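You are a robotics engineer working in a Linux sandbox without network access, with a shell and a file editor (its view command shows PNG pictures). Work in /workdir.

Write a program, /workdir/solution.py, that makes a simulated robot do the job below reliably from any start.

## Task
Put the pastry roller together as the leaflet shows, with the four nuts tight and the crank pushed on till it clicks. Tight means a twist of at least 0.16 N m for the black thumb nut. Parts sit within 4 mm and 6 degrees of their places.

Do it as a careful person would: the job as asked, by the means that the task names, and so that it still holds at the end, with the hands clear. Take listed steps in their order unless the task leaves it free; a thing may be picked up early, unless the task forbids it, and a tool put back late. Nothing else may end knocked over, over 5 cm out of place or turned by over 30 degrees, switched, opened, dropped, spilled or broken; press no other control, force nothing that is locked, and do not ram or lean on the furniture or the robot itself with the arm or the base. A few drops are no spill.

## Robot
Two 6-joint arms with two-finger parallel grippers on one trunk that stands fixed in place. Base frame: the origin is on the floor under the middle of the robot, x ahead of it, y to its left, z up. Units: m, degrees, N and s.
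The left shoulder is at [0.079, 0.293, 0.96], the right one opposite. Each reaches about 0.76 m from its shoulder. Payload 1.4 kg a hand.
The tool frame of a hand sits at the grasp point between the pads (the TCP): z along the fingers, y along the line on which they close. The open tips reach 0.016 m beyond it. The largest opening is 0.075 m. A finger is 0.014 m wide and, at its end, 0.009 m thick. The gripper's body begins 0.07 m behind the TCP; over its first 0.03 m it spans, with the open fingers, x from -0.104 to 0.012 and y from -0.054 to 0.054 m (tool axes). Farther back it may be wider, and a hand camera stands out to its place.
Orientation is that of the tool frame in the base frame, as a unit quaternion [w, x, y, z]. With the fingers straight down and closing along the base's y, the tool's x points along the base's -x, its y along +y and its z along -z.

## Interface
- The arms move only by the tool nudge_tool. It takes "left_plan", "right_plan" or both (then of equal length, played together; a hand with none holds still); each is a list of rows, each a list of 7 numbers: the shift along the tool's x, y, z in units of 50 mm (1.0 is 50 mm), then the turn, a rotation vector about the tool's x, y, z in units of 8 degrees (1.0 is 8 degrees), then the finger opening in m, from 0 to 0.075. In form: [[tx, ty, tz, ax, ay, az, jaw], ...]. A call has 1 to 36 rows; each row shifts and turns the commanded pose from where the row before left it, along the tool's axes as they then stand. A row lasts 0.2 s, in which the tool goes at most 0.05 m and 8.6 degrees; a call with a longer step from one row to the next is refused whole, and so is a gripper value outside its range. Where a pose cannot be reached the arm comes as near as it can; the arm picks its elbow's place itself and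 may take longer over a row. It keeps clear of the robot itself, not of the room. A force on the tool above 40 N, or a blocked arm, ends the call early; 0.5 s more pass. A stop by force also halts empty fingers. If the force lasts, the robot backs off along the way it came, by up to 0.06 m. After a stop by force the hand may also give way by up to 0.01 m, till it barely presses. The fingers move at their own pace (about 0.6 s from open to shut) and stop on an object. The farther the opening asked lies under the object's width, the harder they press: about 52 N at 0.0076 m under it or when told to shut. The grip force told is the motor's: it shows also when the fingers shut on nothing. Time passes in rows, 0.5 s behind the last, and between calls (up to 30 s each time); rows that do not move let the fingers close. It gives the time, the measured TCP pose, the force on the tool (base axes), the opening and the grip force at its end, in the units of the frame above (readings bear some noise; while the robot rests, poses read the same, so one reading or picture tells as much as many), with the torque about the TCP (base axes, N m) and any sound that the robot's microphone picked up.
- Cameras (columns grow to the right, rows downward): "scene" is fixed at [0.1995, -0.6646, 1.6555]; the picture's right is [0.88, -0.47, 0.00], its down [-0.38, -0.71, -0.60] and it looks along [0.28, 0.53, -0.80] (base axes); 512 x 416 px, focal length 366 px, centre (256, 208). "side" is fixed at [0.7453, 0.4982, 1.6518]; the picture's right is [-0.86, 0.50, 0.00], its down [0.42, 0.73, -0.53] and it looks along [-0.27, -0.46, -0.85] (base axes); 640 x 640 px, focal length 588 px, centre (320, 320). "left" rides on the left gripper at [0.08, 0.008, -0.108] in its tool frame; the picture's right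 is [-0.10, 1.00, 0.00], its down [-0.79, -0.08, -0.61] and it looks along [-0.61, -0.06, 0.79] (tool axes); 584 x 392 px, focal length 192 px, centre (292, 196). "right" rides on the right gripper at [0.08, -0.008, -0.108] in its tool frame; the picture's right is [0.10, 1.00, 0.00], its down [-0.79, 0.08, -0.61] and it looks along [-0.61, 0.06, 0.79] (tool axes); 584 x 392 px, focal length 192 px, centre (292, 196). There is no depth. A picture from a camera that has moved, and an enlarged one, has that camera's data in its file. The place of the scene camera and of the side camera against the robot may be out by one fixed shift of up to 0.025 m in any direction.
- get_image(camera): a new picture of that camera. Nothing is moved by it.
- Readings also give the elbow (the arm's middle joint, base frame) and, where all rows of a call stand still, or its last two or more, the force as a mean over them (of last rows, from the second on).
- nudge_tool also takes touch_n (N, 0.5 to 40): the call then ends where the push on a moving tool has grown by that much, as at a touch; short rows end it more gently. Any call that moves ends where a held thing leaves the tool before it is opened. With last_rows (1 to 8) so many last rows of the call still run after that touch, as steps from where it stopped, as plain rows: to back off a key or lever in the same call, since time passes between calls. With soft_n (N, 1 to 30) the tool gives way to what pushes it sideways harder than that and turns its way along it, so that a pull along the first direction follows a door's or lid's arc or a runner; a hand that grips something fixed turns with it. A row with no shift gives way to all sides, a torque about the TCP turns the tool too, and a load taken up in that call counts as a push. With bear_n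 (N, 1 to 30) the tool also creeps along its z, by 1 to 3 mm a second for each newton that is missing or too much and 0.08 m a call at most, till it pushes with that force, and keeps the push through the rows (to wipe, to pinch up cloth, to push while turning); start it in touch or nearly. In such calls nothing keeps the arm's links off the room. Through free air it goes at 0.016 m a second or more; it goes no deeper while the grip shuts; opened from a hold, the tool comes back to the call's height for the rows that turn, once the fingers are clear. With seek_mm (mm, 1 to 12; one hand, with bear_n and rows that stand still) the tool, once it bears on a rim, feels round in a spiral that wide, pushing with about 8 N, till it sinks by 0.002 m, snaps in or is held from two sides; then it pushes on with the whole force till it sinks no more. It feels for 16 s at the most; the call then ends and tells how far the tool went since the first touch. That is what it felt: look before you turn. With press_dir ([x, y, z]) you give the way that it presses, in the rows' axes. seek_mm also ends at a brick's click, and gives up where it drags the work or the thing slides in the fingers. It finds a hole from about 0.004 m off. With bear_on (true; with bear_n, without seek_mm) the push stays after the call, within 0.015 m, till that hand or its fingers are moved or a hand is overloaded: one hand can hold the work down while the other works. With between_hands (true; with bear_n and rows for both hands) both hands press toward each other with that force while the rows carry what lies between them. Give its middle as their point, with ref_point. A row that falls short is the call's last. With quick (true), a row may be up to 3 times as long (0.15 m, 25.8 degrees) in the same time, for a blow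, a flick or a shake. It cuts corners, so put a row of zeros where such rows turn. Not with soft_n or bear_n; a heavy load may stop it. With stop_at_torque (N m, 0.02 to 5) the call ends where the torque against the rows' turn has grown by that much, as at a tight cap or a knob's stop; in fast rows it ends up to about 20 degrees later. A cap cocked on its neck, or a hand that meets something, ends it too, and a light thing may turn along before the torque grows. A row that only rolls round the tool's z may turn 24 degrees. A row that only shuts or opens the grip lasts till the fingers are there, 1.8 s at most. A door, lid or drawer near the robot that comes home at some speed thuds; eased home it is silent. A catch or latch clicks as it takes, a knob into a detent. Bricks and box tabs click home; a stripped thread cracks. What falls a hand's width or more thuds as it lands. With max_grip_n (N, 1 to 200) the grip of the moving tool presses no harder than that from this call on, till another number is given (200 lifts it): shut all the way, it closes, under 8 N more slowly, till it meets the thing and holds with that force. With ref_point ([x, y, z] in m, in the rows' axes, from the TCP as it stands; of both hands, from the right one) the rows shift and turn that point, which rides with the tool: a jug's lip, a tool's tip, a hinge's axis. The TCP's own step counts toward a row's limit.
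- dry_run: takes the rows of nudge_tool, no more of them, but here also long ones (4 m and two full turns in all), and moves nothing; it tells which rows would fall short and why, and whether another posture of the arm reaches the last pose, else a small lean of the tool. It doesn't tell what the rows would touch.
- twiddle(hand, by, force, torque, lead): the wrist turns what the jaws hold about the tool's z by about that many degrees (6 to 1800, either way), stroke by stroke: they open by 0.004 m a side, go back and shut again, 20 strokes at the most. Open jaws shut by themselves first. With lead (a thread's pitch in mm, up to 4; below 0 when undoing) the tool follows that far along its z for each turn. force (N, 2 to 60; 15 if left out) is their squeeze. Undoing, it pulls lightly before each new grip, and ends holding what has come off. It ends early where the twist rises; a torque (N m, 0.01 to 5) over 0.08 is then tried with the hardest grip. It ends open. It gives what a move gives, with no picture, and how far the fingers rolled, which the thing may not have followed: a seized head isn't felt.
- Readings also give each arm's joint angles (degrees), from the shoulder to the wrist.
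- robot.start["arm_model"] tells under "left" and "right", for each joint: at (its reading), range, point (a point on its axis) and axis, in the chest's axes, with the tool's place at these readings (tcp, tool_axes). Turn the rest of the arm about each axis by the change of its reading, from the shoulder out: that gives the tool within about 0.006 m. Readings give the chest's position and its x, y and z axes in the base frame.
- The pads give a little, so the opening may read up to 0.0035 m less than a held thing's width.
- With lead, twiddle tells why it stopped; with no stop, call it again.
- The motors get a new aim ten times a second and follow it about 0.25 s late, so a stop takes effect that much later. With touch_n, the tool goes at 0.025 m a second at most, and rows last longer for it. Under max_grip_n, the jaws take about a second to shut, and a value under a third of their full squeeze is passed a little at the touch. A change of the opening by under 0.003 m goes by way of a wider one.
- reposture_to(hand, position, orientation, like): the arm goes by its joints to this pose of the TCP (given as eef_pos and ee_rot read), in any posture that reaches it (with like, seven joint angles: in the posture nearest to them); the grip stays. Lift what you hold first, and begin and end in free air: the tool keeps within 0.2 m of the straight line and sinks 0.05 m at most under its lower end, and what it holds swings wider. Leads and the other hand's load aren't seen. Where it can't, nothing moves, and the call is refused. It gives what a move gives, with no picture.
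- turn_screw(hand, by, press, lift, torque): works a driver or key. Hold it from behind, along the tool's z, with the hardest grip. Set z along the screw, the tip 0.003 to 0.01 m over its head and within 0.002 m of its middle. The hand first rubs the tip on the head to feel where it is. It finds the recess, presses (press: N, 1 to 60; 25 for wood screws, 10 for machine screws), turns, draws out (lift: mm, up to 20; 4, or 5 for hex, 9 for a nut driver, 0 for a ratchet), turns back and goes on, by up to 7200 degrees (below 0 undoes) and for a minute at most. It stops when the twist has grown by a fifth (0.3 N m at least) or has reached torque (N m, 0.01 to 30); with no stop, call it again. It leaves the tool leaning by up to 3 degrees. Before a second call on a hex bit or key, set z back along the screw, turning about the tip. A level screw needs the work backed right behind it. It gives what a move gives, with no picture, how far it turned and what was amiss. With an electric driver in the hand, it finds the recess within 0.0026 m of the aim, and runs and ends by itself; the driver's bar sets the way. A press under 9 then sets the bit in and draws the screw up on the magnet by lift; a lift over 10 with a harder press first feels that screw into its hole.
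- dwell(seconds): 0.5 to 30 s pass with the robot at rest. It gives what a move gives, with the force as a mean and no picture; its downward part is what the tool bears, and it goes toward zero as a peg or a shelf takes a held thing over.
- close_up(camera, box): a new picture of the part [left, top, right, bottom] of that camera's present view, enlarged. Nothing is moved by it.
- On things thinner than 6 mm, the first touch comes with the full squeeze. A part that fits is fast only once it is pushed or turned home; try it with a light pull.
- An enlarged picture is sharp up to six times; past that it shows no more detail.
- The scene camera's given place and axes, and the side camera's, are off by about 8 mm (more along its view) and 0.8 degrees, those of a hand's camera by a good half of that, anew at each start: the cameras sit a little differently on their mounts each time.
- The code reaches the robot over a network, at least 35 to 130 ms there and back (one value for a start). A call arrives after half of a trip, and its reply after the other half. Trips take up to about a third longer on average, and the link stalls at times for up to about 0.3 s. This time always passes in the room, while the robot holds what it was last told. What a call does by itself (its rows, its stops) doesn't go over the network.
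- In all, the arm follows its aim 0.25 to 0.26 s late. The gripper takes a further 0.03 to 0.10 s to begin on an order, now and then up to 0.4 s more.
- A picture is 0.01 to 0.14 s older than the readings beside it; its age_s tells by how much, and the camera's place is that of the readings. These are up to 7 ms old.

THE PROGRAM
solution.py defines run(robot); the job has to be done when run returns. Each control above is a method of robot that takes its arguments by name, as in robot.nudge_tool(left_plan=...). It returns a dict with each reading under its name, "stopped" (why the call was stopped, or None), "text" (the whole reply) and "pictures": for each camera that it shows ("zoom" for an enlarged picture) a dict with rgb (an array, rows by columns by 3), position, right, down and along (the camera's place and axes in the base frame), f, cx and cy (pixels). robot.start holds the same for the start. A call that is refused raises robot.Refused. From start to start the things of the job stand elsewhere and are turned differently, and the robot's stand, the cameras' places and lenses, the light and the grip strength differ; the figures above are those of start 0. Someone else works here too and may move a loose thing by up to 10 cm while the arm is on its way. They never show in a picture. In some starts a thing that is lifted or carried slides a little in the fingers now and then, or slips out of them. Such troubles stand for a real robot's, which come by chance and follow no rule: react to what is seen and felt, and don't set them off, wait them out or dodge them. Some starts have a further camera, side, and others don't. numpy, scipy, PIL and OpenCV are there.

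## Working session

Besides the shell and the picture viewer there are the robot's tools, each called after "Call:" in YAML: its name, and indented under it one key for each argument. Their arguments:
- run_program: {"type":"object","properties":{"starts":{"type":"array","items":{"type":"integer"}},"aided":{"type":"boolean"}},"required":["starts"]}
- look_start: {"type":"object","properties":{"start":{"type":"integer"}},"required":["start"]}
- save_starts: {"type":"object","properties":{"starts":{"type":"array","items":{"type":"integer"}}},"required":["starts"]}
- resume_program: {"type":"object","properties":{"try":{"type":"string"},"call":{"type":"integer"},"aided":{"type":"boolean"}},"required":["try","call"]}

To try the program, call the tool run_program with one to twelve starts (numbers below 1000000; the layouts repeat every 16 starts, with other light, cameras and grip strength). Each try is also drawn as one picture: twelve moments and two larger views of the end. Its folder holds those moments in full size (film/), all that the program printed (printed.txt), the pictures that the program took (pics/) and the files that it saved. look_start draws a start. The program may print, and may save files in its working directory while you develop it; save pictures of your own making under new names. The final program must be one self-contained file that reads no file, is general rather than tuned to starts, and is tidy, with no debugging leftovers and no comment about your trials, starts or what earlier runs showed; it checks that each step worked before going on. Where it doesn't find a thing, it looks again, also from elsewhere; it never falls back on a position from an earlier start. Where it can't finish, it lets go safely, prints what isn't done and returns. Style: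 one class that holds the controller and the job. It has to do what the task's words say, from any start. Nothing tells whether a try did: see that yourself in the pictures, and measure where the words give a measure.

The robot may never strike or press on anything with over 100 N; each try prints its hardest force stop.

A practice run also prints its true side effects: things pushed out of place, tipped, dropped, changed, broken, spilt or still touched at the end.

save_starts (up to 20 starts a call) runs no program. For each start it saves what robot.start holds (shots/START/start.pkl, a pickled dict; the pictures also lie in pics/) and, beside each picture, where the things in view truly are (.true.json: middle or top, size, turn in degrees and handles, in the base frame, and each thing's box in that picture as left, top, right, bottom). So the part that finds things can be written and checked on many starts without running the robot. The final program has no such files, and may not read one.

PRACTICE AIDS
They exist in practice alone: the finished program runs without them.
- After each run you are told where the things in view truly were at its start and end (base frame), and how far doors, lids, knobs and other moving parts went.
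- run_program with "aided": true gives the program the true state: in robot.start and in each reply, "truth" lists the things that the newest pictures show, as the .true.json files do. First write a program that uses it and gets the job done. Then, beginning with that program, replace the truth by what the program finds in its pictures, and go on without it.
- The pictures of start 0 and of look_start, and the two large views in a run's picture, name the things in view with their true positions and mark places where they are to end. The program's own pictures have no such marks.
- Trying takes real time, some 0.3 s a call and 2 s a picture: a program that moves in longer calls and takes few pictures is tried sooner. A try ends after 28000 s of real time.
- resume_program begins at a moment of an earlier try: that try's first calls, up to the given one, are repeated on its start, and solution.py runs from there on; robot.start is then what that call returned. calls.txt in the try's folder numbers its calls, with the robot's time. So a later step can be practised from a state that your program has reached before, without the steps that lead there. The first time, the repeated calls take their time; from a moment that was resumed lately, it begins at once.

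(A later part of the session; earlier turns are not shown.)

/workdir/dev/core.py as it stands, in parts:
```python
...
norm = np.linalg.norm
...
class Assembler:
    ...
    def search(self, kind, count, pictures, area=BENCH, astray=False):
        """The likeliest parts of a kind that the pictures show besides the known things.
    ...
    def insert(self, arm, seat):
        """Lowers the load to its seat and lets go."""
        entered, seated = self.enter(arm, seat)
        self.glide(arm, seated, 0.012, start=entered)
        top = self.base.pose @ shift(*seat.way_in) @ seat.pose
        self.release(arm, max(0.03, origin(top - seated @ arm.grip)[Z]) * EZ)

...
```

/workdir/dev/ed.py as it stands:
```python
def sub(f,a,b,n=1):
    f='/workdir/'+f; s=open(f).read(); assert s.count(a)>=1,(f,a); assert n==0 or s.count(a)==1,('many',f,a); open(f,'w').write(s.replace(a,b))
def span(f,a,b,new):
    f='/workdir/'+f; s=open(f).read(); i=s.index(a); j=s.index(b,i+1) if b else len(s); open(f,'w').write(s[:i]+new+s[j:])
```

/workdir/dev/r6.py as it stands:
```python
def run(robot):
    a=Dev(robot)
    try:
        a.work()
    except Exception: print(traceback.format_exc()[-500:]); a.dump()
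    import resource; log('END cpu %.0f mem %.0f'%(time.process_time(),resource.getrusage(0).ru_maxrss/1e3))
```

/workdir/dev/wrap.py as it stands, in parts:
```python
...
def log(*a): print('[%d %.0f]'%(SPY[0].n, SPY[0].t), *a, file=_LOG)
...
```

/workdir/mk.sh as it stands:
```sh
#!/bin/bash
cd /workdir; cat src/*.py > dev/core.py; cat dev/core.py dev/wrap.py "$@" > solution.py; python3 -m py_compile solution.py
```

Call:
run_program:
  starts: [48,79,61,57,50,56]

```text
start 48: the program ran to its end; ended at 148 s after 72 calls; force stops 0; side effects: pr riser0 is still touched; picture: runs/044_start48/film.png
truly, at the start (base frame, m): pastry roller base middle [0.421, -0.153, 0.812], turned 173.0 degrees; riser block middle [0.386, 0.248, 0.764], turned -156.0 degrees; riser block middle [0.637, -0.156, 0.76], turned -153.0 degrees; lower bearing middle [0.551, 0.212, 0.754], turned 45.0 degrees; lower bearing middle [0.66, 0.385, 0.75], turned 43.0 degrees; middle bearing middle [0.537, 0.397, 0.76], turned -85.0 degrees; middle bearing middle [0.707, -0.054, 0.76], turned -21.0 degrees; bearing cap middle [0.483, 0.141, 0.754], turned -173.0 degrees; bearing cap middle [0.504, 0.277, 0.754], turned 86.0 degrees; long drive roller middle [0.396, -0.491, 0.767], turned -171.0 degrees; short top roller middle [0.469, -0.47, 0.767], turned -171.0 degrees; feed table middle [0.628, -0.262, 0.787], turned 175.0 degrees; flour pan middle [0.538, -0.405, 0.757], turned -81.0 degrees; black thumb nut middle [0.385, 0.366, 0.749], turned 37.0 degrees; black thumb nut middle [0.572, -0.043, 0.749], turned -73.0 degrees; black thumb nut middle [0.454, 0.056, 0.753], turned 50.0 degrees
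truly, at the end (base frame, m): pastry roller base middle [0.421, -0.153, 0.812], turned 173.0 degrees; riser block middle [0.351, -0.137, 0.918], turned 173.0 degrees; riser block middle [0.637, -0.156, 0.76], turned -153.0 degrees; lower bearing middle [0.551, 0.212, 0.754], turned 45.0 degrees; lower bearing middle [0.66, 0.385, 0.75], turned 43.0 degrees; middle bearing middle [0.537, 0.397, 0.76], turned -85.0 degrees; middle bearing middle [0.707, -0.054, 0.76], turned -21.0 degrees; bearing cap middle [0.483, 0.141, 0.754], turned -173.0 degrees; bearing cap middle [0.504, 0.277, 0.754], turned 86.0 degrees; long drive roller middle [0.396, -0.491, 0.767], turned -171.0 degrees; short top roller middle [0.469, -0.47, 0.767], turned -171.0 degrees; feed table middle [0.628, -0.262, 0.787], turned 175.0 degrees; flour pan middle [0.538, -0.405, 0.757], turned -81.0 degrees; black thumb nut middle [0.385, 0.366, 0.749], turned 37.0 degrees; black thumb nut middle [0.572, -0.043, 0.749], turned -73.0 degrees; black thumb nut middle [0.454, 0.056, 0.753], turned 50.0 degrees
", line 2226, in drive
    ok=super().drive(arm,goal,relief)
  File "solution.py", line 1101, in drive
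    if path is None or not self.follow(arm, path, PACES[grades], rest=1):
                           ~~~~~~~~~~~^^^^^^^^^^^^^^^^^^^^^^^^^^^^^^^^^^
  File "solution.py", line 2207, in follow
    if getattr(s,'entering',0) and a[:1]==(0.006,):
                                   ^^^^^^^^^^^^^^^
ValueError: The truth value of an array with more than one element is ambiguous. Use a.any() or a.all()

start 79: the program ran to its end; ended at 155 s after 72 calls; force stops 0; side effects: pr riser1 is still touched; picture: runs/044_start79/film.png
truly, at the start (base frame, m): pastry roller base middle [0.4, -0.237, 0.812], turned 175.0 degrees; riser block middle [0.318, 0.3, 0.76], turned 167.0 degrees; riser block middle [0.485, 0.024, 0.764], turned 110.0 degrees; lower bearing middle [0.517, 0.154, 0.754], turned 70.0 degrees; lower bearing middle [0.699, 0.072, 0.75], turned 177.0 degrees; middle bearing middle [0.64, 0.222, 0.76], turned -147.0 degrees; middle bearing middle [0.537, 0.21, 0.764], turned -90.0 degrees; bearing cap middle [0.607, -0.122, 0.75], turned 3.0 degrees; bearing cap middle [0.563, 0.044, 0.754], turned 2.0 degrees; long drive roller middle [0.343, -0.514, 0.767], turned 179.0 degrees; short top roller middle [0.418, -0.505, 0.767], turned 179.0 degrees; feed table middle [0.547, -0.447, 0.791], turned 128.0 degrees; flour pan middle [0.651, -0.242, 0.753], turned -61.0 degrees; black thumb nut middle [0.395, -0.073, 0.749], turned -33.0 degrees; black thumb nut middle [0.33, 0.05, 0.753], turned -93.0 degrees; black thumb nut middle [0.335, 0.136, 0.753], turned -95.0 degrees
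truly, at the end (base frame, m): pastry roller base middle [0.4, -0.237, 0.812], turned 175.0 degrees; riser block middle [0.318, 0.3, 0.76], turned 167.0 degrees; riser block middle [0.33, -0.235, 0.924], turned 175.0 degrees; lower bearing middle [0.517, 0.154, 0.754], turned 70.0 degrees; lower bearing middle [0.699, 0.072, 0.75], turned 177.0 degrees; middle bearing middle [0.64, 0.222, 0.76], turned -147.0 degrees; middle bearing middle [0.537, 0.21, 0.764], turned -90.0 degrees; bearing cap middle [0.607, -0.122, 0.75], turned 3.0 degrees; bearing cap middle [0.563, 0.044, 0.754], turned 2.0 degrees; long drive roller middle [0.343, -0.514, 0.767], turned 179.0 degrees; short top roller middle [0.418, -0.505, 0.767], turned 179.0 degrees; feed table middle [0.547, -0.447, 0.791], turned 128.0 degrees; flour pan middle [0.651, -0.242, 0.753], turned -61.0 degrees; black thumb nut middle [0.395, -0.073, 0.749], turned -33.0 degrees; black thumb nut middle [0.33, 0.05, 0.753], turned -93.0 degrees; black thumb nut middle [0.335, 0.136, 0.753], turned -95.0 degrees
", line 2226, in drive
    ok=super().drive(arm,goal,relief)
  File "solution.py", line 1101, in drive
    if path is None or not self.follow(arm, path, PACES[grades], rest=1):
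                           ~~~~~~~~~~~^^^^^^^^^^^^^^^^^^^^^^^^^^^^^^^^^^
  File "solution.py", line 2207, in follow
    if getattr(s,'entering',0) and a[:1]==(0.006,):
                                   ^^^^^^^^^^^^^^^
ValueError: The truth value of an array with more than one element is ambiguous. Use a.any() or a.all()

start 61: the program ran to its end; ended at 154 s after 73 calls; force stops 0; side effects: pr riser0 is still touched; picture: runs/044_start61/film.png
truly, at the start (base frame, m): pastry roller base middle [0.417, -0.18, 0.812], turned 28.0 degrees; riser block middle [0.391, 0.168, 0.764], turned 124.0 degrees; riser block middle [0.564, 0.33, 0.76], turned 9.0 degrees; lower bearing middle [0.396, 0.047, 0.754], turned -141.0 degrees; lower bearing middle [0.292, 0.11, 0.754], turned 14.0 degrees; middle bearing middle [0.492, 0.108, 0.764], turned 173.0 degrees; middle bearing middle [0.502, 0.205, 0.764], turned -90.0 degrees; bearing cap middle [0.61, -0.224, 0.75], turned 168.0 degrees; bearing cap middle [0.599, -0.025, 0.75], turned -175.0 degrees; long drive roller middle [0.274, -0.524, 0.767], turned -179.0 degrees; short top roller middle [0.349, -0.513, 0.767], turned -179.0 degrees; feed table middle [0.552, -0.4, 0.789], turned 28.0 degrees; flour pan middle [0.427, -0.458, 0.757], turned -89.0 degrees; black thumb nut middle [0.351, 0.302, 0.749], turned 10.0 degrees; black thumb nut middle [0.233, -0.142, 0.749], turned -140.0 degrees; black thumb nut middle [0.26, 0.291, 0.749], turned -103.0 degrees
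truly, at the end (base frame, m): pastry roller base middle [0.417, -0.18, 0.812], turned 28.0 degrees; riser block middle [0.469, -0.14, 0.907], turned 29.0 degrees; riser block middle [0.564, 0.33, 0.76], turned 9.0 degrees; lower bearing middle [0.396, 0.047, 0.754], turned -141.0 degrees; lower bearing middle [0.292, 0.11, 0.754], turned 14.0 degrees; middle bearing middle [0.492, 0.108, 0.764], turned 173.0 degrees; middle bearing middle [0.502, 0.205, 0.764], turned -90.0 degrees; bearing cap middle [0.61, -0.224, 0.75], turned 168.0 degrees; bearing cap middle [0.599, -0.025, 0.75], turned -175.0 degrees; long drive roller middle [0.274, -0.524, 0.767], turned -179.0 degrees; short top roller middle [0.349, -0.513, 0.767], turned -179.0 degrees; feed table middle [0.552, -0.4, 0.789], turned 28.0 degrees; flour pan middle [0.427, -0.458, 0.757], turned -89.0 degrees; black thumb nut middle [0.351, 0.302, 0.749], turned 10.0 degrees; black thumb nut middle [0.233, -0.142, 0.749], turned -140.0 degrees; black thumb nut middle [0.26, 0.291, 0.749], turned -103.0 degrees
", line 2226, in drive
    ok=super().drive(arm,goal,relief)
  File "solution.py", line 1101, in drive
    if path is None or not self.follow(arm, path, PACES[grades], rest=1):
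                           ~~~~~~~~~~~^^^^^^^^^^^^^^^^^^^^^^^^^^^^^^^^^^
  File "solution.py", line 2207, in follow
    if getattr(s,'entering',0) and a[:1]==(0.006,):
                                   ^^^^^^^^^^^^^^^
ValueError: The truth value of an array with more than one element is ambiguous. Use a.any() or a.all()

start 57: the program ran to its end; ended at 154 s after 72 calls; force stops 0; side effects: pr riser1 is still touched; picture: runs/044_start57/film.png
truly, at the start (base frame, m): pastry roller base middle [0.363, -0.249, 0.812], turned 93.0 degrees; riser block middle [0.309, 0.235, 0.764], turned 89.0 degrees; riser block middle [0.361, 0.025, 0.764], turned 134.0 degrees; lower bearing middle [0.34, 0.085, 0.754], turned -90.0 degrees; lower bearing middle [0.286, 0.15, 0.754], turned 117.0 degrees; middle bearing middle [0.362, -0.075, 0.76], turned -137.0 degrees; middle bearing middle [0.229, 0.321, 0.76], turned 156.0 degrees; bearing cap middle [0.472, 0.087, 0.754], turned -25.0 degrees; bearing cap middle [0.554, -0.115, 0.75], turned 179.0 degrees; long drive roller middle [0.236, -0.517, 0.767], turned 180.0 degrees; short top roller middle [0.311, -0.508, 0.767], turned 180.0 degrees; feed table middle [0.44, -0.422, 0.791], turned -11.0 degrees; flour pan middle [0.544, -0.307, 0.753], turned 78.0 degrees; black thumb nut middle [0.274, 0.005, 0.753], turned -102.0 degrees; black thumb nut middle [0.196, -0.198, 0.749], turned -149.0 degrees; black thumb nut middle [0.461, 0.21, 0.753], turned -135.0 degrees
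truly, at the end (base frame, m): pastry roller base middle [0.363, -0.249, 0.812], turned 93.0 degrees; riser block middle [0.309, 0.235, 0.764], turned 89.0 degrees; riser block middle [0.36, -0.18, 0.922], turned 94.0 degrees; lower bearing middle [0.34, 0.085, 0.754], turned -90.0 degrees; lower bearing middle [0.286, 0.15, 0.754], turned 117.0 degrees; middle bearing middle [0.362, -0.075, 0.76], turned -137.0 degrees; middle bearing middle [0.229, 0.321, 0.76], turned 156.0 degrees; bearing cap middle [0.472, 0.087, 0.754], turned -25.0 degrees; bearing cap middle [0.554, -0.115, 0.75], turned 179.0 degrees; long drive roller middle [0.236, -0.517, 0.767], turned 180.0 degrees; short top roller middle [0.311, -0.508, 0.767], turned 180.0 degrees; feed table middle [0.44, -0.422, 0.791], turned -11.0 degrees; flour pan middle [0.544, -0.307, 0.753], turned 78.0 degrees; black thumb nut middle [0.274, 0.005, 0.753], turned -102.0 degrees; black thumb nut middle [0.196, -0.198, 0.749], turned -149.0 degrees; black thumb nut middle [0.461, 0.21, 0.753], turned -135.0 degrees
", line 2226, in drive
    ok=super().drive(arm,goal,relief)
  File "solution.py", line 1101, in drive
    if path is None or not self.follow(arm, path, PACES[grades], rest=1):
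                           ~~~~~~~~~~~^^^^^^^^^^^^^^^^^^^^^^^^^^^^^^^^^^
  File "solution.py", line 2207, in follow
    if getattr(s,'entering',0) and a[:1]==(0.006,):
                                   ^^^^^^^^^^^^^^^
ValueError: The truth value of an array with more than one element is ambiguous. Use a.any() or a.all()

start 50: the program ran to its end; ended at 147 s after 72 calls; force stops 0; side effects: pr riser0 is still touched; picture: runs/044_start50/film.png
truly, at the start (base frame, m): pastry roller base middle [0.425, -0.124, 0.812], turned -76.0 degrees; riser block middle [0.348, 0.301, 0.764], turned -172.0 degrees; riser block middle [0.45, 0.438, 0.76], turned 98.0 degrees; lower bearing middle [0.5, 0.191, 0.754], turned 117.0 degrees; lower bearing middle [0.44, 0.245, 0.754], turned -90.0 degrees; middle bearing middle [0.435, 0.044, 0.76], turned -98.0 degrees; middle bearing middle [0.629, 0.359, 0.76], turned 72.0 degrees; bearing cap middle [0.611, -0.061, 0.75], turned -157.0 degrees; bearing cap middle [0.561, 0.031, 0.75], turned 88.0 degrees; long drive roller middle [0.336, -0.417, 0.767], turned 180.0 degrees; short top roller middle [0.411, -0.408, 0.767], turned 180.0 degrees; feed table middle [0.596, -0.36, 0.789], turned 149.0 degrees; flour pan middle [0.49, -0.355, 0.757], turned -90.0 degrees; black thumb nut middle [0.574, 0.251, 0.753], turned 53.0 degrees; black thumb nut middle [0.353, 0.184, 0.753], turned -81.0 degrees; black thumb nut middle [0.285, 0.041, 0.749], turned 14.0 degrees
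truly, at the end (base frame, m): pastry roller base middle [0.425, -0.124, 0.812], turned -76.0 degrees; riser block middle [0.438, -0.191, 0.923], turned 104.0 degrees; riser block middle [0.45, 0.438, 0.76], turned 98.0 degrees; lower bearing middle [0.5, 0.191, 0.754], turned 117.0 degrees; lower bearing middle [0.44, 0.245, 0.754], turned -90.0 degrees; middle bearing middle [0.435, 0.044, 0.76], turned -98.0 degrees; middle bearing middle [0.629, 0.359, 0.76], turned 72.0 degrees; bearing cap middle [0.611, -0.061, 0.75], turned -157.0 degrees; bearing cap middle [0.561, 0.031, 0.75], turned 88.0 degrees; long drive roller middle [0.336, -0.417, 0.767], turned 180.0 degrees; short top roller middle [0.411, -0.408, 0.767], turned 180.0 degrees; feed table middle [0.596, -0.36, 0.789], turned 149.0 degrees; flour pan middle [0.49, -0.355, 0.757], turned -90.0 degrees; black thumb nut middle [0.574, 0.251, 0.753], turned 53.0 degrees; black thumb nut middle [0.353, 0.184, 0.753], turned -81.0 degrees; black thumb nut middle [0.285, 0.041, 0.749], turned 14.0 degrees
", line 2226, in drive
    ok=super().drive(arm,goal,relief)
  File "solution.py", line 1101, in drive
    if path is None or not self.follow(arm, path, PACES[grades], rest=1):
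                           ~~~~~~~~~~~^^^^^^^^^^^^^^^^^^^^^^^^^^^^^^^^^^
  File "solution.py", line 2207, in follow
    if getattr(s,'entering',0) and a[:1]==(0.006,):
                                   ^^^^^^^^^^^^^^^
ValueError: The truth value of an array with more than one element is ambiguous. Use a.any() or a.all()

start 56: the program ran to its end; ended at 147 s after 71 calls; force stops 0; side effects: pr riser1 is still touched; picture: runs/044_start56/film.png
truly, at the start (base frame, m): pastry roller base middle [0.367, -0.261, 0.812], turned 88.0 degrees; riser block middle [0.302, 0.17, 0.764], turned -110.0 degrees; riser block middle [0.357, -0.014, 0.764], turned 66.0 degrees; lower bearing middle [0.39, 0.035, 0.754], turned -90.0 degrees; lower bearing middle [0.448, -0.115, 0.75], turned -77.0 degrees; middle bearing middle [0.594, 0.099, 0.76], turned 160.0 degrees; middle bearing middle [0.612, -0.005, 0.76], turned 166.0 degrees; bearing cap middle [0.501, 0.121, 0.754], turned 31.0 degrees; bearing cap middle [0.41, 0.27, 0.75], turned 81.0 degrees; long drive roller middle [0.286, -0.567, 0.767], turned 180.0 degrees; short top roller middle [0.361, -0.558, 0.767], turned 180.0 degrees; feed table middle [0.491, -0.518, 0.791], turned 21.0 degrees; flour pan middle [0.6, -0.323, 0.753], turned 96.0 degrees; black thumb nut middle [0.271, 0.272, 0.749], turned 170.0 degrees; black thumb nut middle [0.361, 0.103, 0.753], turned 180.0 degrees; black thumb nut middle [0.257, 0.061, 0.753], turned -10.0 degrees
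truly, at the end (base frame, m): pastry roller base middle [0.367, -0.261, 0.812], turned 88.0 degrees; riser block middle [0.302, 0.17, 0.764], turned -110.0 degrees; riser block middle [0.37, -0.193, 0.923], turned 88.0 degrees; lower bearing middle [0.39, 0.035, 0.754], turned -90.0 degrees; lower bearing middle [0.448, -0.115, 0.75], turned -77.0 degrees; middle bearing middle [0.594, 0.099, 0.76], turned 160.0 degrees; middle bearing middle [0.612, -0.005, 0.76], turned 166.0 degrees; bearing cap middle [0.501, 0.121, 0.754], turned 31.0 degrees; bearing cap middle [0.41, 0.27, 0.75], turned 81.0 degrees; long drive roller middle [0.286, -0.567, 0.767], turned 180.0 degrees; short top roller middle [0.361, -0.558, 0.767], turned 180.0 degrees; feed table middle [0.491, -0.518, 0.791], turned 21.0 degrees; flour pan middle [0.6, -0.323, 0.753], turned 96.0 degrees; black thumb nut middle [0.271, 0.272, 0.749], turned 170.0 degrees; black thumb nut middle [0.361, 0.103, 0.753], turned 180.0 degrees; black thumb nut middle [0.257, 0.061, 0.753], turned -10.0 degrees
", line 2226, in drive
    ok=super().drive(arm,goal,relief)
  File "solution.py", line 1101, in drive
    if path is None or not self.follow(arm, path, PACES[grades], rest=1):
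                           ~~~~~~~~~~~^^^^^^^^^^^^^^^^^^^^^^^^^^^^^^^^^^
  File "solution.py", line 2207, in follow
    if getattr(s,'entering',0) and a[:1]==(0.006,):
                                   ^^^^^^^^^^^^^^^
ValueError: The truth value of an array with more than one element is ambiguous. Use a.any() or a.all()
```

```bash
cd /workdir && python3 - <<'EOF'
import sys; sys.path.insert(0,'dev')
from ed import *
sub('dev/wrap.py',"a[:1]==(0.006,)","len(a) and np.ndim(a[0])==0 and a[0]==0.006")
EOF
./mk.sh dev/r6.py; rm -rf runs/044_*/pics
```

```text
(no output)
```

Call:
run_program:
  starts: [48,79]

```text
start 48: the program ran to its end; ended at 2040 s after 925 calls; force stops 0; side effects: none; picture: runs/045_start48/film.png
truly, at the start (base frame, m): pastry roller base middle [0.421, -0.153, 0.812], turned 173.0 degrees; riser block middle [0.386, 0.248, 0.764], turned -156.0 degrees; riser block middle [0.637, -0.156, 0.76], turned -153.0 degrees; lower bearing middle [0.551, 0.212, 0.754], turned 45.0 degrees; lower bearing middle [0.66, 0.385, 0.75], turned 43.0 degrees; middle bearing middle [0.537, 0.397, 0.76], turned -85.0 degrees; middle bearing middle [0.707, -0.054, 0.76], turned -21.0 degrees; bearing cap middle [0.483, 0.141, 0.754], turned -173.0 degrees; bearing cap middle [0.504, 0.277, 0.754], turned 86.0 degrees; long drive roller middle [0.396, -0.491, 0.767], turned -171.0 degrees; short top roller middle [0.469, -0.47, 0.767], turned -171.0 degrees; feed table middle [0.628, -0.262, 0.787], turned 175.0 degrees; flour pan middle [0.538, -0.405, 0.757], turned -81.0 degrees; black thumb nut middle [0.385, 0.366, 0.749], turned 37.0 degrees; black thumb nut middle [0.572, -0.043, 0.749], turned -73.0 degrees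; black thumb nut middle [0.454, 0.056, 0.753], turned 50.0 degrees
truly, at the end (base frame, m): pastry roller base middle [0.42, -0.153, 0.812], turned 173.0 degrees; riser block middle [0.352, -0.145, 0.776], turned 173.0 degrees; riser block middle [0.489, -0.161, 0.776], turned -7.0 degrees; lower bearing middle [0.352, -0.145, 0.806], turned -7.0 degrees; lower bearing middle [0.491, -0.161, 0.806], turned 173.0 degrees; middle bearing middle [0.351, -0.145, 0.836], turned 173.0 degrees; middle bearing middle [0.491, -0.161, 0.836], turned -7.0 degrees; bearing cap middle [0.351, -0.145, 0.866], turned 173.0 degrees; bearing cap middle [0.491, -0.161, 0.866], turned 173.0 degrees; long drive roller middle [0.421, -0.153, 0.816], turned 83.0 degrees; short top roller middle [0.43, -0.154, 0.856], turned -97.0 degrees; feed table middle [0.429, -0.076, 0.803], turned 173.0 degrees; flour pan middle [0.41, -0.229, 0.769], turned -7.0 degrees; black thumb nut middle [0.493, -0.134, 0.885], turned -107.0 degrees; black thumb nut middle [0.486, -0.189, 0.885], turned 23.0 degrees; black thumb nut middle [0.348, -0.172, 0.885], turned 110.0 degrees
[318] the fingers did not close on the middle bearing

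start 79: the program ran to its end; ended at 1891 s after 838 calls; force stops 0; side effects: none; picture: runs/045_start79/film.png
truly, at the start (base frame, m): pastry roller base middle [0.4, -0.237, 0.812], turned 175.0 degrees; riser block middle [0.318, 0.3, 0.76], turned 167.0 degrees; riser block middle [0.485, 0.024, 0.764], turned 110.0 degrees; lower bearing middle [0.517, 0.154, 0.754], turned 70.0 degrees; lower bearing middle [0.699, 0.072, 0.75], turned 177.0 degrees; middle bearing middle [0.64, 0.222, 0.76], turned -147.0 degrees; middle bearing middle [0.537, 0.21, 0.764], turned -90.0 degrees; bearing cap middle [0.607, -0.122, 0.75], turned 3.0 degrees; bearing cap middle [0.563, 0.044, 0.754], turned 2.0 degrees; long drive roller middle [0.343, -0.514, 0.767], turned 179.0 degrees; short top roller middle [0.418, -0.505, 0.767], turned 179.0 degrees; feed table middle [0.547, -0.447, 0.791], turned 128.0 degrees; flour pan middle [0.651, -0.242, 0.753], turned -61.0 degrees; black thumb nut middle [0.395, -0.073, 0.749], turned -33.0 degrees; black thumb nut middle [0.33, 0.05, 0.753], turned -93.0 degrees; black thumb nut middle [0.335, 0.136, 0.753], turned -95.0 degrees
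truly, at the end (base frame, m): pastry roller base middle [0.4, -0.237, 0.812], turned 175.0 degrees; riser block middle [0.47, -0.242, 0.776], turned 175.0 degrees; riser block middle [0.33, -0.232, 0.776], turned 176.0 degrees; lower bearing middle [0.33, -0.23, 0.806], turned -5.0 degrees; lower bearing middle [0.47, -0.242, 0.806], turned 175.0 degrees; middle bearing middle [0.47, -0.242, 0.836], turned -5.0 degrees; middle bearing middle [0.331, -0.231, 0.836], turned 175.0 degrees; bearing cap middle [0.331, -0.231, 0.866], turned 175.0 degrees; bearing cap middle [0.47, -0.242, 0.866], turned 175.0 degrees; long drive roller middle [0.4, -0.237, 0.816], turned 85.0 degrees; short top roller middle [0.409, -0.236, 0.856], turned -95.0 degrees; feed table middle [0.406, -0.159, 0.803], turned 175.0 degrees; flour pan middle [0.393, -0.314, 0.769], turned -5.0 degrees; black thumb nut middle [0.328, -0.259, 0.885], turned -6.0 degrees; black thumb nut middle [0.332, -0.203, 0.885], turned 32.0 degrees; black thumb nut middle [0.467, -0.27, 0.885], turned -137.0 degrees
[232] the fingers did not close on the middle bearing
```

View /workdir/runs/045_start48/film.png

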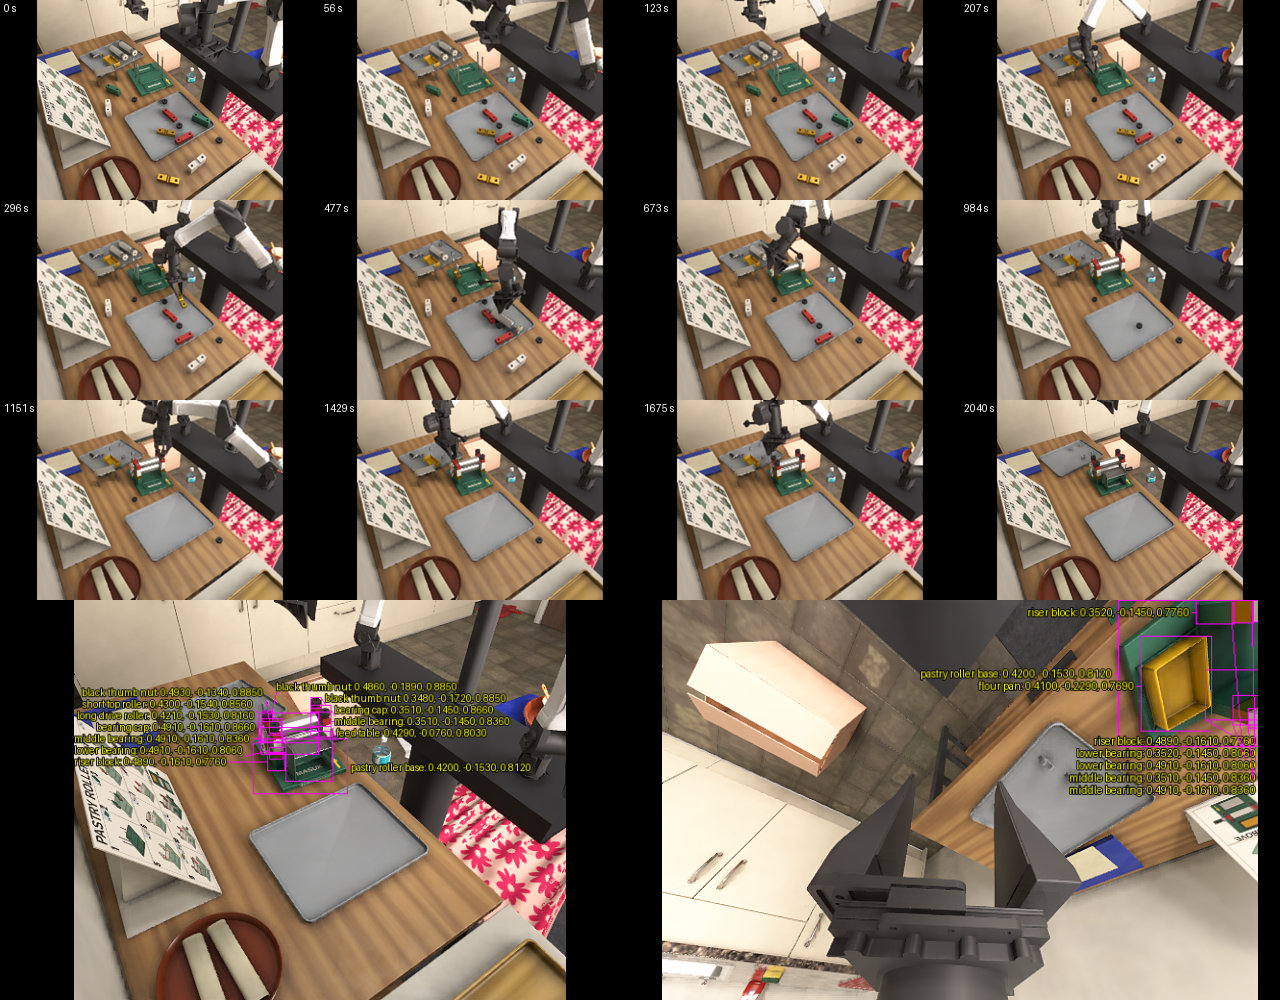

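```bash
cd /workdir && cat dev/L && for r in 045_start48 045_start79; do echo == $r; grep -E "STEP|SETBACK|REFIND|DRAG|PRESS|STOPPED|NOTE|PUSH|END|FAILED" runs/$r/log.txt | cut -c1-170 | awk '{printf "%s | ", $0} END {print ""}' | cut -c1-4500; done
```

```text
#!/bin/bash
# L run from to [extra grep -v]
awk -F'[][ ]' -v a=$2 -v b=$3 '$2>=a && $2<=b' /workdir/runs/$1/log.txt | grep -v -E "${4:-XXXX}" | sed -E 's/  +/ /g; s/\[ /[/g' | cut -c1-170
== 045_start48
[61 125] STEP 0 riser | [86 170] STEP 1 riser | [110 216] STEP 2 lower bearing | [136 254] STEP 3 lower bearing | [178 341] STEP 4 long roller | [193 377] sight long roller pic 193 merit 0.15 score 0.18 share 0.93 moved [-2.9 -2.5 -2.7  0.   0.7 -2.3] FAILED | [199 390] REFIND long roller [ 595.  -120.   765.9   90.    15. ] -> [ 621.7 -120.9  761.    89.2    0.7]  | [219 440] sight long roller pic 219 merit 0.21 score 0.21 share 0.63 moved [-1.9 -6.5 -4.4 -0.   0.6 -1.1] FAILED | [226 459] REFIND long roller [400.  180.  776.7 -75.   60. ] -> [441.9 200.1 767.9 -75.3   1.4]  | [230 477] sight cap pic 230 merit 0.31 score 0.33 share 0.47 moved [-5.8 -2.2  5.2 -0.   1.3  0.4] FAILED | [244 516] sight long roller pic 244 merit 0.24 score 0.25 share 0.83 moved [ 2.5  0.1 -1.5  0.  -2.5 -1.3] FAILED | [250 528] REFIND long roller [580.  165.  769.9  75.   30. ] -> [602.5 161.4 765.7  74.8   1.3]  | [283 572] STEP 5 middle bearing | [308 607] STEP 6 middle bearing | [318 640] SETBACK the fingers did not close on the middle bearing | [324 654] REFIND middle bearing [703.1 -53.  739.  159.3   0.1] -> [703.3 -53.2 739.8 159.1   0.4]  | [324 654] STEP 6 middle bearing | [347 700] STEP 7 short roller | [381 763] STEP 8 cap | [405 796] STEP 9 cap | [443 868] STEP 10 nut | [522 1092]    STOPPED nudge_tool stopped in row 16 (right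 hand): the torque grew by the amount asked; the commanded pose is now the measured one | [530 1100] STEP 11 nut | [619 1346]    STOPPED nudge_tool stopped in row 27 (right hand): the torque grew by the amount asked; the commanded pose is now the measured one | [626 1353] STEP 12 nut | [702 1576]    STOPPED nudge_tool stopped in row 18 (right hand): the torque grew by the amount asked; the commanded pose is now the measured one | [711 1586] STEP 13 nut | [798 1854]    STOPPED nudge_tool stopped in row 17 (right hand): the torque grew by the amount asked; the commanded pose is now the measured one | [805 1861] STEP 110 nut | [815 1876]    STOPPED nudge_tool stopped in row 2 (right hand): the torque grew by the amount asked; the commanded pose is now the measured one | [823 1885] STEP 112 nut | [831 1894]    STOPPED nudge_tool stopped in row 2 (right hand): the torque grew by the amount asked; the commanded pose is now the measured one | [836 1898] STEP 16 pan | [857 1928] STEP 17 feed table | [877 1956] STEP 18 crank | [918 2023]    NOTE heard snap | [918 2023] PUSH True 18 mm F [6.01 3.56 2.5 ] | [925 2040] END cpu 349 mem 464 | 
== 045_start79
[62 129] STEP 0 riser | [84 167] STEP 1 riser | [112 208] STEP 2 lower bearing | [135 244] STEP 3 lower bearing | [135 244] DRAG lower bearing [695.9  76.1 740.6 177.    1.8] | [149 284] REFIND lower bearing [644.1 102.  740.6 176.6   0.9] -> [654.7  90.4 738.9  14.    3.8]  | [185 364] STEP 4 long roller | [223 431] STEP 5 middle bearing | [232 450] SETBACK the fingers did not close on the middle bearing | [238 462] REFIND middle bearing [635.1 220.  741.5  32.9   0.7] -> [636.8 222.3 737.7  32.9   0.3]  | [238 462] STEP 5 middle bearing | [266 501] STEP 6 middle bearing | [306 586] STEP 7 short roller | [326 618] STEP 8 cap | [329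 628] sight pan pic 329 merit 0.90 score 0.90 share 0.17 moved [ 2.3 -2.3  2.9  0.2 -0.1  1.2] FAILED | [349 654] STEP 9 cap | [393 742] STEP 10 nut | [473 972]    STOPPED nudge_tool stopped in row 12 (right hand): the torque grew by the amount asked; the commanded pose is now the measured one | [480 980] STEP 11 nut | [549 1200]    STOPPED nudge_tool stopped in row 14 (right hand): the torque grew by the amount asked; the commanded pose is now the measured one | [559 1211] STEP 12 nut | [630 1435]    STOPPED nudge_tool stopped in row 14 (right hand): the torque grew by the amount asked; the commanded pose is now the measured one | [635 1440] STEP 13 nut | [720 1707]    STOPPED nudge_tool stopped in row 14 (right hand): the torque grew by the amount asked; the commanded pose is now the measured one | [727 1714] STEP 110 nut | [737 1730]    STOPPED nudge_tool stopped in row 2 (right hand): the torque grew by the amount asked; the commanded pose is now the measured one | [742 1736] STEP 112 nut | [750 1745]    STOPPED nudge_tool stopped in row 2 (right hand): the torque grew by the amount asked; the commanded pose is now the measured one | [755 1750] STEP 16 pan | [778 1784] STEP 17 feed table | [798 1813] STEP 18 crank | [831 1874]    NOTE heard snap | [831 1874] PUSH True 12 mm F [6.86 2.04 1.6 ] | [838 1891] END cpu 313 mem 470 | 
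```

```bash
cd /workdir && dev/L 045_start48 178 283 "base (left|right)|settle|search" | cut -c1-150; echo; dev/L 045_start48 308 320 | cut -c1-150; echo;  dev/L 045_start79 223 233 | cut -c1-150
```

```text
[178 341] SEATED lower bearing [-0.5 -1.3 -0.3 -0.3 0.2 0.1] merits [0.8 0.76 0.57 0.37 0.36 0.26]
[178 341] DUMP 4
[178 341] STEP 4 long roller
[181 354] sight long roller pic 181 merit 0.77 score 0.78 share 1.00 moved [-0.7 1.3 -0.5 -0. -1.3 -0.1] 
[181 354] sight short roller pic 181 merit 0.72 score 0.72 share 0.76 moved [-1.4 1.3 -0.6 0. -1.1 -0.4] 
[181 354] PICK long roller right cost 18.1 skew 0 gap 59 tool [387.4 -467.7 777.5 99.3 171.7] grip [-19.2 0. 8.9]
[185 361] shut 38.0
[186 363] glide True off [-3.9 6.3 -12.7 1.4 1. -0.4] F [0.5, -0.1, -5.5]
[187 363] inspect long roller pic 187 merit 0.66 score 0.67 share 0.98 gap 38.0 moved [1.9 -0.2 2.1 -0.1 0. -0.4] 
[190 374] release long roller [-174.5 -52.8 25. -83. 15. ]
[192 377] glide True off [10.6 2.8 12.9 3. -0.6 -0.1] F [0.0, -0.2, 0.3]
[193 377] sight long roller pic 193 merit 0.15 score 0.18 share 0.93 moved [-2.9 -2.5 -2.7 0. 0.7 -2.3] FAILED
[199 390] REFIND long roller [595. -120. 765.9 90. 15. ] -> [621.7 -120.9 761. 89.2 0.7] 
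[203 406] sight long roller pic 203 merit 0.52 score 0.58 share 1.00 moved [1.1 0.7 -0.8 0.1 -1.3 0.8] 
[203 406] sight middle bearing pic 203 merit 0.69 score 0.79 share 0.54 moved [-0.7 0.5 -1.8 0.1 0.9 0. ] 
[206 417] sight long roller pic 206 merit 0.65 score 0.68 share 1.00 moved [-0.7 -0.6 -0.3 -0.1 1.6 -0.6] 
[206 417] sight middle bearing pic 206 merit 0.76 score 0.76 share 1.00 moved [-2.1 3.2 -0.7 0.4 0.5 -0.5] 
[206 417] PICK long roller right cost 38.7 skew 0 gap 59 tool [619.3 -123.4 768.6 89.3 165.5] grip [-3. 2.3 8.7]
[209 422] glide True off [2.7 1.8 7.5 -0.9 0. 0.3] F [0.9, 0.2, 1.0]
[211 424] shut 38.2
[212 425] glide True off [-15. -3.7 -29.1 4.3 -1.4 -0.8] F [-3.5, -2.4, -4.1]
[213 425] inspect long roller pic 213 merit 0.65 score 0.69 share 0.82 gap 38.2 moved [0.7 -0.1 0.6 0. -0.3 0. ] 
[216 438] release long roller [53.4 -330.2 37.1 112.2 59.9]
[218 440] glide True off [2.8 2.6 6.3 0.9 -0.6 0.6] F [0.3, 1.6, -0.2]
[219 440] sight long roller pic 219 merit 0.21 score 0.21 share 0.63 moved [-1.9 -6.5 -4.4 -0. 0.6 -1.1] FAILED
[226 459] REFIND long roller [400. 180. 776.7 -75. 60. ] -> [441.9 200.1 767.9 -75.3 1.4] 
[230 477] sight long roller pic 230 merit 0.56 score 0.61 share 0.85 moved [6.4 2. -4.7 -0.1 0.1 -0.2] 
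[230 477] sight cap pic 230 merit 0.31 score 0.33 share 0.47 moved [-5.8 -2.2 5.2 -0. 1.3 0.4] FAILED
[230 477] sight cap pic 230 merit 0.73 score 0.77 share 0.88 moved [1.4 -2.1 -4.7 -0.4 -0.5 -0.4] 
[230 477] sight nut pic 230 merit 0.72 score 0.72 share 1.00 moved [2.1 -5.6 -2.6 -0.9 0.4 -0. ] 
[234 497] sight long roller pic 234 merit 0.72 score 0.73 share 1.00 moved [-5.7 -0.9 3.3 -0. 1.5 0.2] 
[234 497] sight cap pic 234 merit 0.70 score 0.75 share 0.81 moved [-7.3 -1.3 0.8 0.1 -1. -7.3] 
[234 497] sight cap pic 234 merit 0.86 score 0.86 share 1.00 moved [-0.5 1.8 4.2 -0.2 0.1 0.6] 
[234 497] sight nut pic 234 merit 0.62 score 0.62 share 1.00 moved [-1.6 5.3 1.5 -0.1 -0.5 0. ] 
[234 497] PICK long roller left cost 32.0 skew 0 gap 59 tool [436.2 216.3 775.6 104.7 163.7] grip [-18. -2.3 8.7]
[237 503] shut 38.1
[238 505] glide True off [-11.1 -0.1 -11.8 2.6 0.5 0.5] F [-0.2, 0.5, -4.8]
[239 505] inspect long roller pic 239 merit 0.64 score 0.65 share 0.75 gap 38.1 moved [-1.5 0.3 2.2 0. -1.1 -0.5] 
[241 514] release long roller [-123.9 -335.8 28.7 -97.9 29.6]
[243 516] glide True off [6.3 -1.4 15. 2.2 0.3 -0.2] F [0.1, 0.8, -1.2]
[244 516] sight long roller pic 244 merit 0.24 score 0.25 share 0.83 moved [2.5 0.1 -1.5 0. -2.5 -1.3] FAILED
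[250 528] REFIND long roller [580. 165. 769.9 75. 30. ] -> [602.5 161.4 765.7 74.8 1.3] 
[253 540] sight long roller pic 253 merit 0.60 score 0.60 share 0.97 moved [-2.3 -0.1 -0.7 0.1 0. -0.3] 
[253 540] PICK long roller left cost 15.5 skew 0 gap 59 tool [603.9 174.6 773.3 68. 153.4] grip [15.4 2.2 8. ]
[256 545] shut 38.3
[257 547] glide True off [-11.3 3.8 -21.1 3.3 -0.1 -1.5] F [-0.5, 0.1, -4.8]
[258 547] inspect long roller pic 258 merit 0.56 score 0.58 share 1.00 gap 38.3 moved [-0.4 0.1 0.9 -0.1 -1.3 -0.3] 
[260 553] inspect long roller pic 260 merit 0.72 score 0.72 share 0.97 gap 38.3 moved [0.7 0.2 -2.6 -0. 1.2 -0. ] 
[265 558] glide True off [1.7 -2.9 6.6 0.6 -0.4 -0. ] F [1.6, -2.3, -3.7]
[266 558] inspect long roller pic 266 merit 0.68 score 0.73 share 0.97 gap 38.3 moved [0. -0.1 -0.1 0. -0.1 0.1] 
[272 562] inspect long roller pic 272 merit 0.71 score 0.75 share 1.00 gap 38.3 moved [-0. 0. 0.1 -0. 0.2 -0. ] 
[275 564] inspect long roller pic 275 merit 0.72 score 0.76 share 1.00 gap 38.3 moved [-0.1 -0. 0.1 0. -0.1 0. ] 
[278 567] ENTER True aim [0. -0. 87. 0. 30.] at [-0.3 2. 89.5 -0.1 30.3] F [0.19 0.02 -3.8 ]
[279 568] ENTER True aim [0. -0. 82. 0. 30.] at [-0.6 0.7 81.5 -0. 30.1] F [-1.67 1.21 -2.99]
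[280 568] release long roller [-1.5 -0.2 77.9 0.3 30.1]
[282 572] glide True off [7.3 -8.2 19. 2.9 -2.6 -0.6] F [-1.6, 3.3, -0.9]
[283 572] SEATED long roller [-0.8 1.1 2.7 0. -0.6 0.2] merits [0.68]
[283 572] DUMP 5
[283 572] STEP 5 middle bearing

[308 607] base left pic 308 score 0.53 share 0.38 innov [0. 0.3 0.1 -0.2 0.1 0.2] -> [416.29 -152.75 740.41 172.97] 
[308 607] SEATED middle bearing [1. -0.7 0.6 -0.5 -0.1 -0.4] merits [0.8 0.8 0.38 0.42 0.34 0.32]
[308 607] DUMP 6
[308 607] STEP 6 middle bearing
[312 632] sight middle bearing pic 312 merit 0.63 score 0.67 share 1.00 moved [0.8 -1.6 -0.2 -0.2 -0.8 0.5] 
[312 632] PICK middle bearing right cost 20.2 skew 30 gap 57 tool [687.6 -83.8 776.5 -140.6 127.4] grip [0. 35.1 37.5]
[314 636] settle 2 [-12.8 8.7 -8.4 0.3 0.1 -0.5] -> [-1. 0.1 0. -0.2 -0. 0.1]
[316 638] glide True off [2.7 0.2 4.8 0.2 -0.5 -0.1] F [-4.5, -1.3, 1.1]
[316 638] settle 1 [3.6 0.7 0.3 -0.1 0.2 -0. ] -> [-5.2 -1.6 -1.2 0.2 -0.5 -0.1]
[318 640] SETBACK the fingers did not close on the middle bearing

[223 431] base right pic 223 score 0.47 share 0.48 innov [0.2 0.2 0. 0.1 0. 0. ] -> [393.68 -235.89 741.26 175.45] 
[223 431] SEATED long roller [-0.3 -0.9 2.3 0. 0.3 -0.1] merits [0.6]
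[223 431] DUMP 5
[223 431] STEP 5 middle bearing
[227 444] sight middle bearing pic 227 merit 0.79 score 0.79 share 1.00 moved [-3.4 -5.8 1.1 -0. 0.8 -0.8] 
[227 444] sight middle bearing pic 227 merit 0.76 score 0.78 share 0.49 moved [-4.3 1.7 0.8 0.7 0.8 -0.2] 
[227 444] PICK middle bearing left cost 9.3 skew 0 gap 42 tool [631.9 224.9 780. 122.8 135.7] grip [0. 6.4 38.4]
[228 446] settle 1 [-3.9 5.8 -16.1 -1.7 0.2 0. ] -> [0.3 0.7 1.2 -0. -0.1 0.1]
[229 447] glide True off [-4.7 -0.2 -3. 0.6 0.4 -0.4] F [-4.6, -0.9, -0.6]
[230 448] glide True off [4.6 -0.4 3. -0.4 -0.5 0.4] F [-3.2, -0.5, 0.5]
[230 448] settle 1 [3.8 -4.1 0.5 0.6 0.4 -0.4] -> [-4.1 3.7 -0.2 -0.4 -0.5 0.4]
[232 450] SETBACK the fingers did not close on the middle bearing
```

```bash
cd /workdir && cat > dev/st1.py <<'EOF'
import re,glob,sys,numpy as np,collections
np.set_printoptions(linewidth=200,suppress=True,precision=1)
D=collections.defaultdict(list)
for f in sorted(glob.glob('runs/0*/log.txt')):
    if int(f[5:8])<int(sys.argv[1]): continue
    for l in open(f):
        m=re.search(r'SEATED (.*?) \[(.*?)\] merits \[(.*?)\]',l)
        if m: D[m[1]].append([*map(float,m[2].split()),max(map(float,m[3].split()))*10])
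for k,v in D.items():
    v=np.array(v); print(k,len(v),'mean',v.mean(0),'sd',v.std(0),'norm top',np.sort(np.linalg.norm(v[:,:3],axis=1))[-4:],'merit low',np.sort(v[:,6])[:3])
EOF
python3 dev/st1.py 38; dev/L 045_start48 877 925 "base (left|right)|search" | cut -c1-150 | tail -32; dev/L 045_start48 805 836 "base (left|right)|search|settle" | cut -c1-150
```

```text
riser 32 mean [ 0.  -0.  -0.1 -0.1  0.1 -0.1  6.9] sd [0.6 0.7 0.7 0.4 0.4 0.3 0.7] norm top [1.6 1.7 1.8 2.7] merit low [5.6 5.8 5.8]
lower bearing 28 mean [-0.  -0.2  0.2 -0.4 -0.1  0.1  7.6] sd [0.5 0.7 0.6 0.5 0.5 0.3 0.8] norm top [1.4 1.9 2.4 2.6] merit low [6.  6.2 6.3]
long roller 14 mean [-0.   0.1  1.7  0.  -0.3  0.1  5.8] sd [0.6 0.6 0.7 0.  0.5 0.2 0.5] norm top [2.5 2.6 2.6 3. ] merit low [4.9 5.  5.3]
middle bearing 26 mean [-0.  -0.1  1.1  0.  -0.1 -0.1  7.7] sd [0.5 0.8 0.7 0.4 0.2 0.4 0.6] norm top [2.  2.2 2.4 2.8] merit low [6.3 6.4 6.5]
short roller 12 mean [-0.4 -0.1  1.5  0.  -0.3  0.1  6.3] sd [0.6 0.8 0.6 0.  0.4 0.1 0.5] norm top [2.  2.4 2.5 2.8] merit low [5.5 5.7 5.9]
cap 27 mean [ 0.2  0.3  1.7 -0.1  0.1 -0.   7.5] sd [0.7 1.  5.  0.7 0.9 0.3 0.6] norm top [12.  13.8 14.  14.6] merit low [6.1 6.4 6.6]
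nut 98 mean [ 0.2  0.2  2.9 -0.   0.   0.   6.3] sd [0.9 0.9 2.4 0.5 0.5 0.  0.4] norm top [7.8 7.9 8.2 8.6] merit low [4.7 5.1 5.2]
pan 8 mean [ 0.6  0.4  1.1 -0.6 -0.4  0.1  7. ] sd [0.9 1.4 1.9 1.3 0.8 0.8 0.8] norm top [2.6 3.1 3.6 3.6] merit low [5.8 6.3 6.6]
feed table 8 mean [-0.1  0.3 -0.4 -0.1  0.   0.3  6.6] sd [0.8 0.6 0.4 0.2 0.4 0.6 0.4] norm top [1.1 1.2 1.7 2.1] merit low [6.1 6.3 6.4]
crank 4 mean [  1.9   0.1  -0.2 -92.1   0.8   0.5   6.2] sd [0.5 0.7 0.5 4.6 0.5 0.7 0.5] norm top [1.8 1.8 2.  2.8] merit low [5.5 5.9 6.4]
[881 1974] settle 1 [-4.8 -1. -7.5 0.2 0. 0.4] -> [2.1 1.2 0.6 -0. 0.2 0.3]
[883 1976] settle 1 [-1.7 -0.9 -1.4 0.1 0.1 -0.2] -> [0.9 0.4 1.2 0.2 -0.1 0.1]
[884 1977] shut 19.4
[886 1979] inspect crank pic 886 merit 0.76 score 0.76 share 0.85 gap 19.4 moved [-1.6 -0.1 -3.6 -0.1 0.5 -0.1] 
[888 1986] release crank [-150.2 250.2 18.3 -8. 2.1]
[890 1989] glide True off [2.8 -1.3 4.7 -0.3 -0.3 0.1] F [0.1, 0.0, -1.3]
[891 1989] sight crank pic 891 merit 0.59 score 0.60 share 1.00 moved [-0.3 0.9 0.2 -1. -1.1 -0.1] 
[894 1996] sight crank pic 894 merit 0.59 score 0.60 share 1.00 moved [-0.4 -0.1 -0.8 -1.1 1. -0. ] 
[894 1996] PICK crank right cost 6.2 skew 0 gap 71 tool [483.5 -461.7 766.2 74.8 160.9] grip [39.5 52.3 11.7]
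[895 1998] settle 1 [3.4 -5.3 -13.7 0.9 -1.8 0.1] -> [-0.5 0.8 3.4 0.6 0.2 0.2]
[897 2000] settle 1 [0.2 2.4 0.1 -0.5 -0.1 -0.2] -> [0.4 -0.5 -0.3 0.2 0.1 0.1]
[898 2002] shut 49.9
[900 2003] inspect crank pic 900 merit 0.65 score 0.66 share 0.91 gap 49.9 moved [-1.3 0. -0.4 1.3 1.1 0.5] 
[902 2010] inspect crank pic 902 merit 0.70 score 0.75 share 0.91 gap 49.9 moved [0.1 0.1 -0.1 0.4 0. 0.2] 
[904 2011] settle 1 [0.5 -4.5 -7.7 0.3 -0.2 0.5] -> [-0.7 1. 0.5 -0. -0.1 0. ]
[905 2011] inspect crank pic 905 merit 0.71 score 0.76 share 0.91 gap 49.9 moved [-0. 0.1 0. 0.1 0.2 0. ] 
[907 2013] settle 1 [-1.4 1.2 0.6 0.1 0.1 -0.2] -> [-0.8 -0.9 0.2 0.2 0. -0.3]
[908 2013] inspect crank pic 908 merit 0.70 score 0.75 share 0.91 gap 49.9 moved [0.1 -0. -0. 0. -0.1 0. ] 
[910 2014] settle 1 [-1.5 -0.2 0.1 0.1 -0.1 -0. ] -> [-0.4 0.3 0.5 -0.2 -0. 0.3]
[911 2014] inspect crank pic 911 merit 0.71 score 0.75 share 0.91 gap 49.9 moved [-0.2 0.1 0.2 0.1 0.5 -0.1] 
[913 2016] ENTER True aim [90. -0. 75. 0. 0.] at [96.7 0.1 73.9 0.9 1.4] F [2.52 0.81 0.1 ]
[914 2018] ENTER True aim [90. -0. 75.7 0. 0. ] at [92.6 -0.1 75.2 0.3 0.5] F [0.97 0.32 -1.5 ]
[915 2019] ENTER True aim [85. -0. 75.7 0. 0. ] at [87.6 0.1 74.8 0.2 0.6] F [1.68 0.3 -0. ]
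[916 2020] glide True off [-5.5 0.7 -0.7 1. -0.2 -0.4] F [-3.1, -1.7, 0.4]
[917 2022] glide True off [-10.6 0.6 -0.3 2.1 -0.1 -0.3] F [-2.9, -0.6, 0.1]
[918 2023] NOTE heard snap
[918 2023] glide True off [-15.1 0.5 -0. 3. -0.2 -0.5] F [-6.4, -2.8, 2.5]
[918 2023] PUSH True 18 mm F [6.01 3.56 2.5 ]
[919 2024] release crank [85.4 -1.2 74.4 0.3 0.8]
[923 2032] SEATED crank [1.6 0.8 0. -87. 1.6 0.9] merits [0.26 0.31 0.32 0.34 0.41 0.41 0.68 0.67 0.44 0.41 0.41 0.37]
[923 2032] DUMP 19
[925 2040] END cpu 349 mem 464
[805 1861] SEATED nut [0.3 0.1 1.4 0.1 -0.5 -0. ] merits [0.63 0.63]
[805 1861] DUMP 14
[805 1861] STEP 110 nut
[808 1864] SEATED nut [0.6 -0.5 0.8 0.3 0.1 0. ] merits [0. 0. 0.57 0.57]
[814 1876] shut 26.7
[815 1876] STOPPED nudge_tool stopped in row 2 (right hand): the torque grew by the amount asked; the commanded pose is now the measured one
[820 1882] stroke 70 (7, True) T [0.25, -0.24, 0.41] F [-1.9, -1.8, -0.1] gap 26.2
[823 1885] SEATED nut [-0.4 -0.2 0.7 -0. 0.1 -0. ] merits [0.64 0.61]
[823 1885] DUMP 111
[823 1885] STEP 112 nut
[824 1885] SEATED nut [-0.1 0.3 0.3 -0.2 -0.6 0. ] merits [0.64 0.64]
[830 1893] shut 26.1
[831 1894] STOPPED nudge_tool stopped in row 2 (right hand): the torque grew by the amount asked; the commanded pose is now the measured one
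[833 1896] stroke 70 (3, True) T [0.14, -0.06, 0.58] F [-1.7, -2.0, -1.3] gap 26.3
[836 1898] SEATED nut [-0.6 0.9 0.7 0.7 -0.1 -0. ] merits [0.64 0.65]
[836 1898] DUMP 113
[836 1898] STEP 16 pan
```

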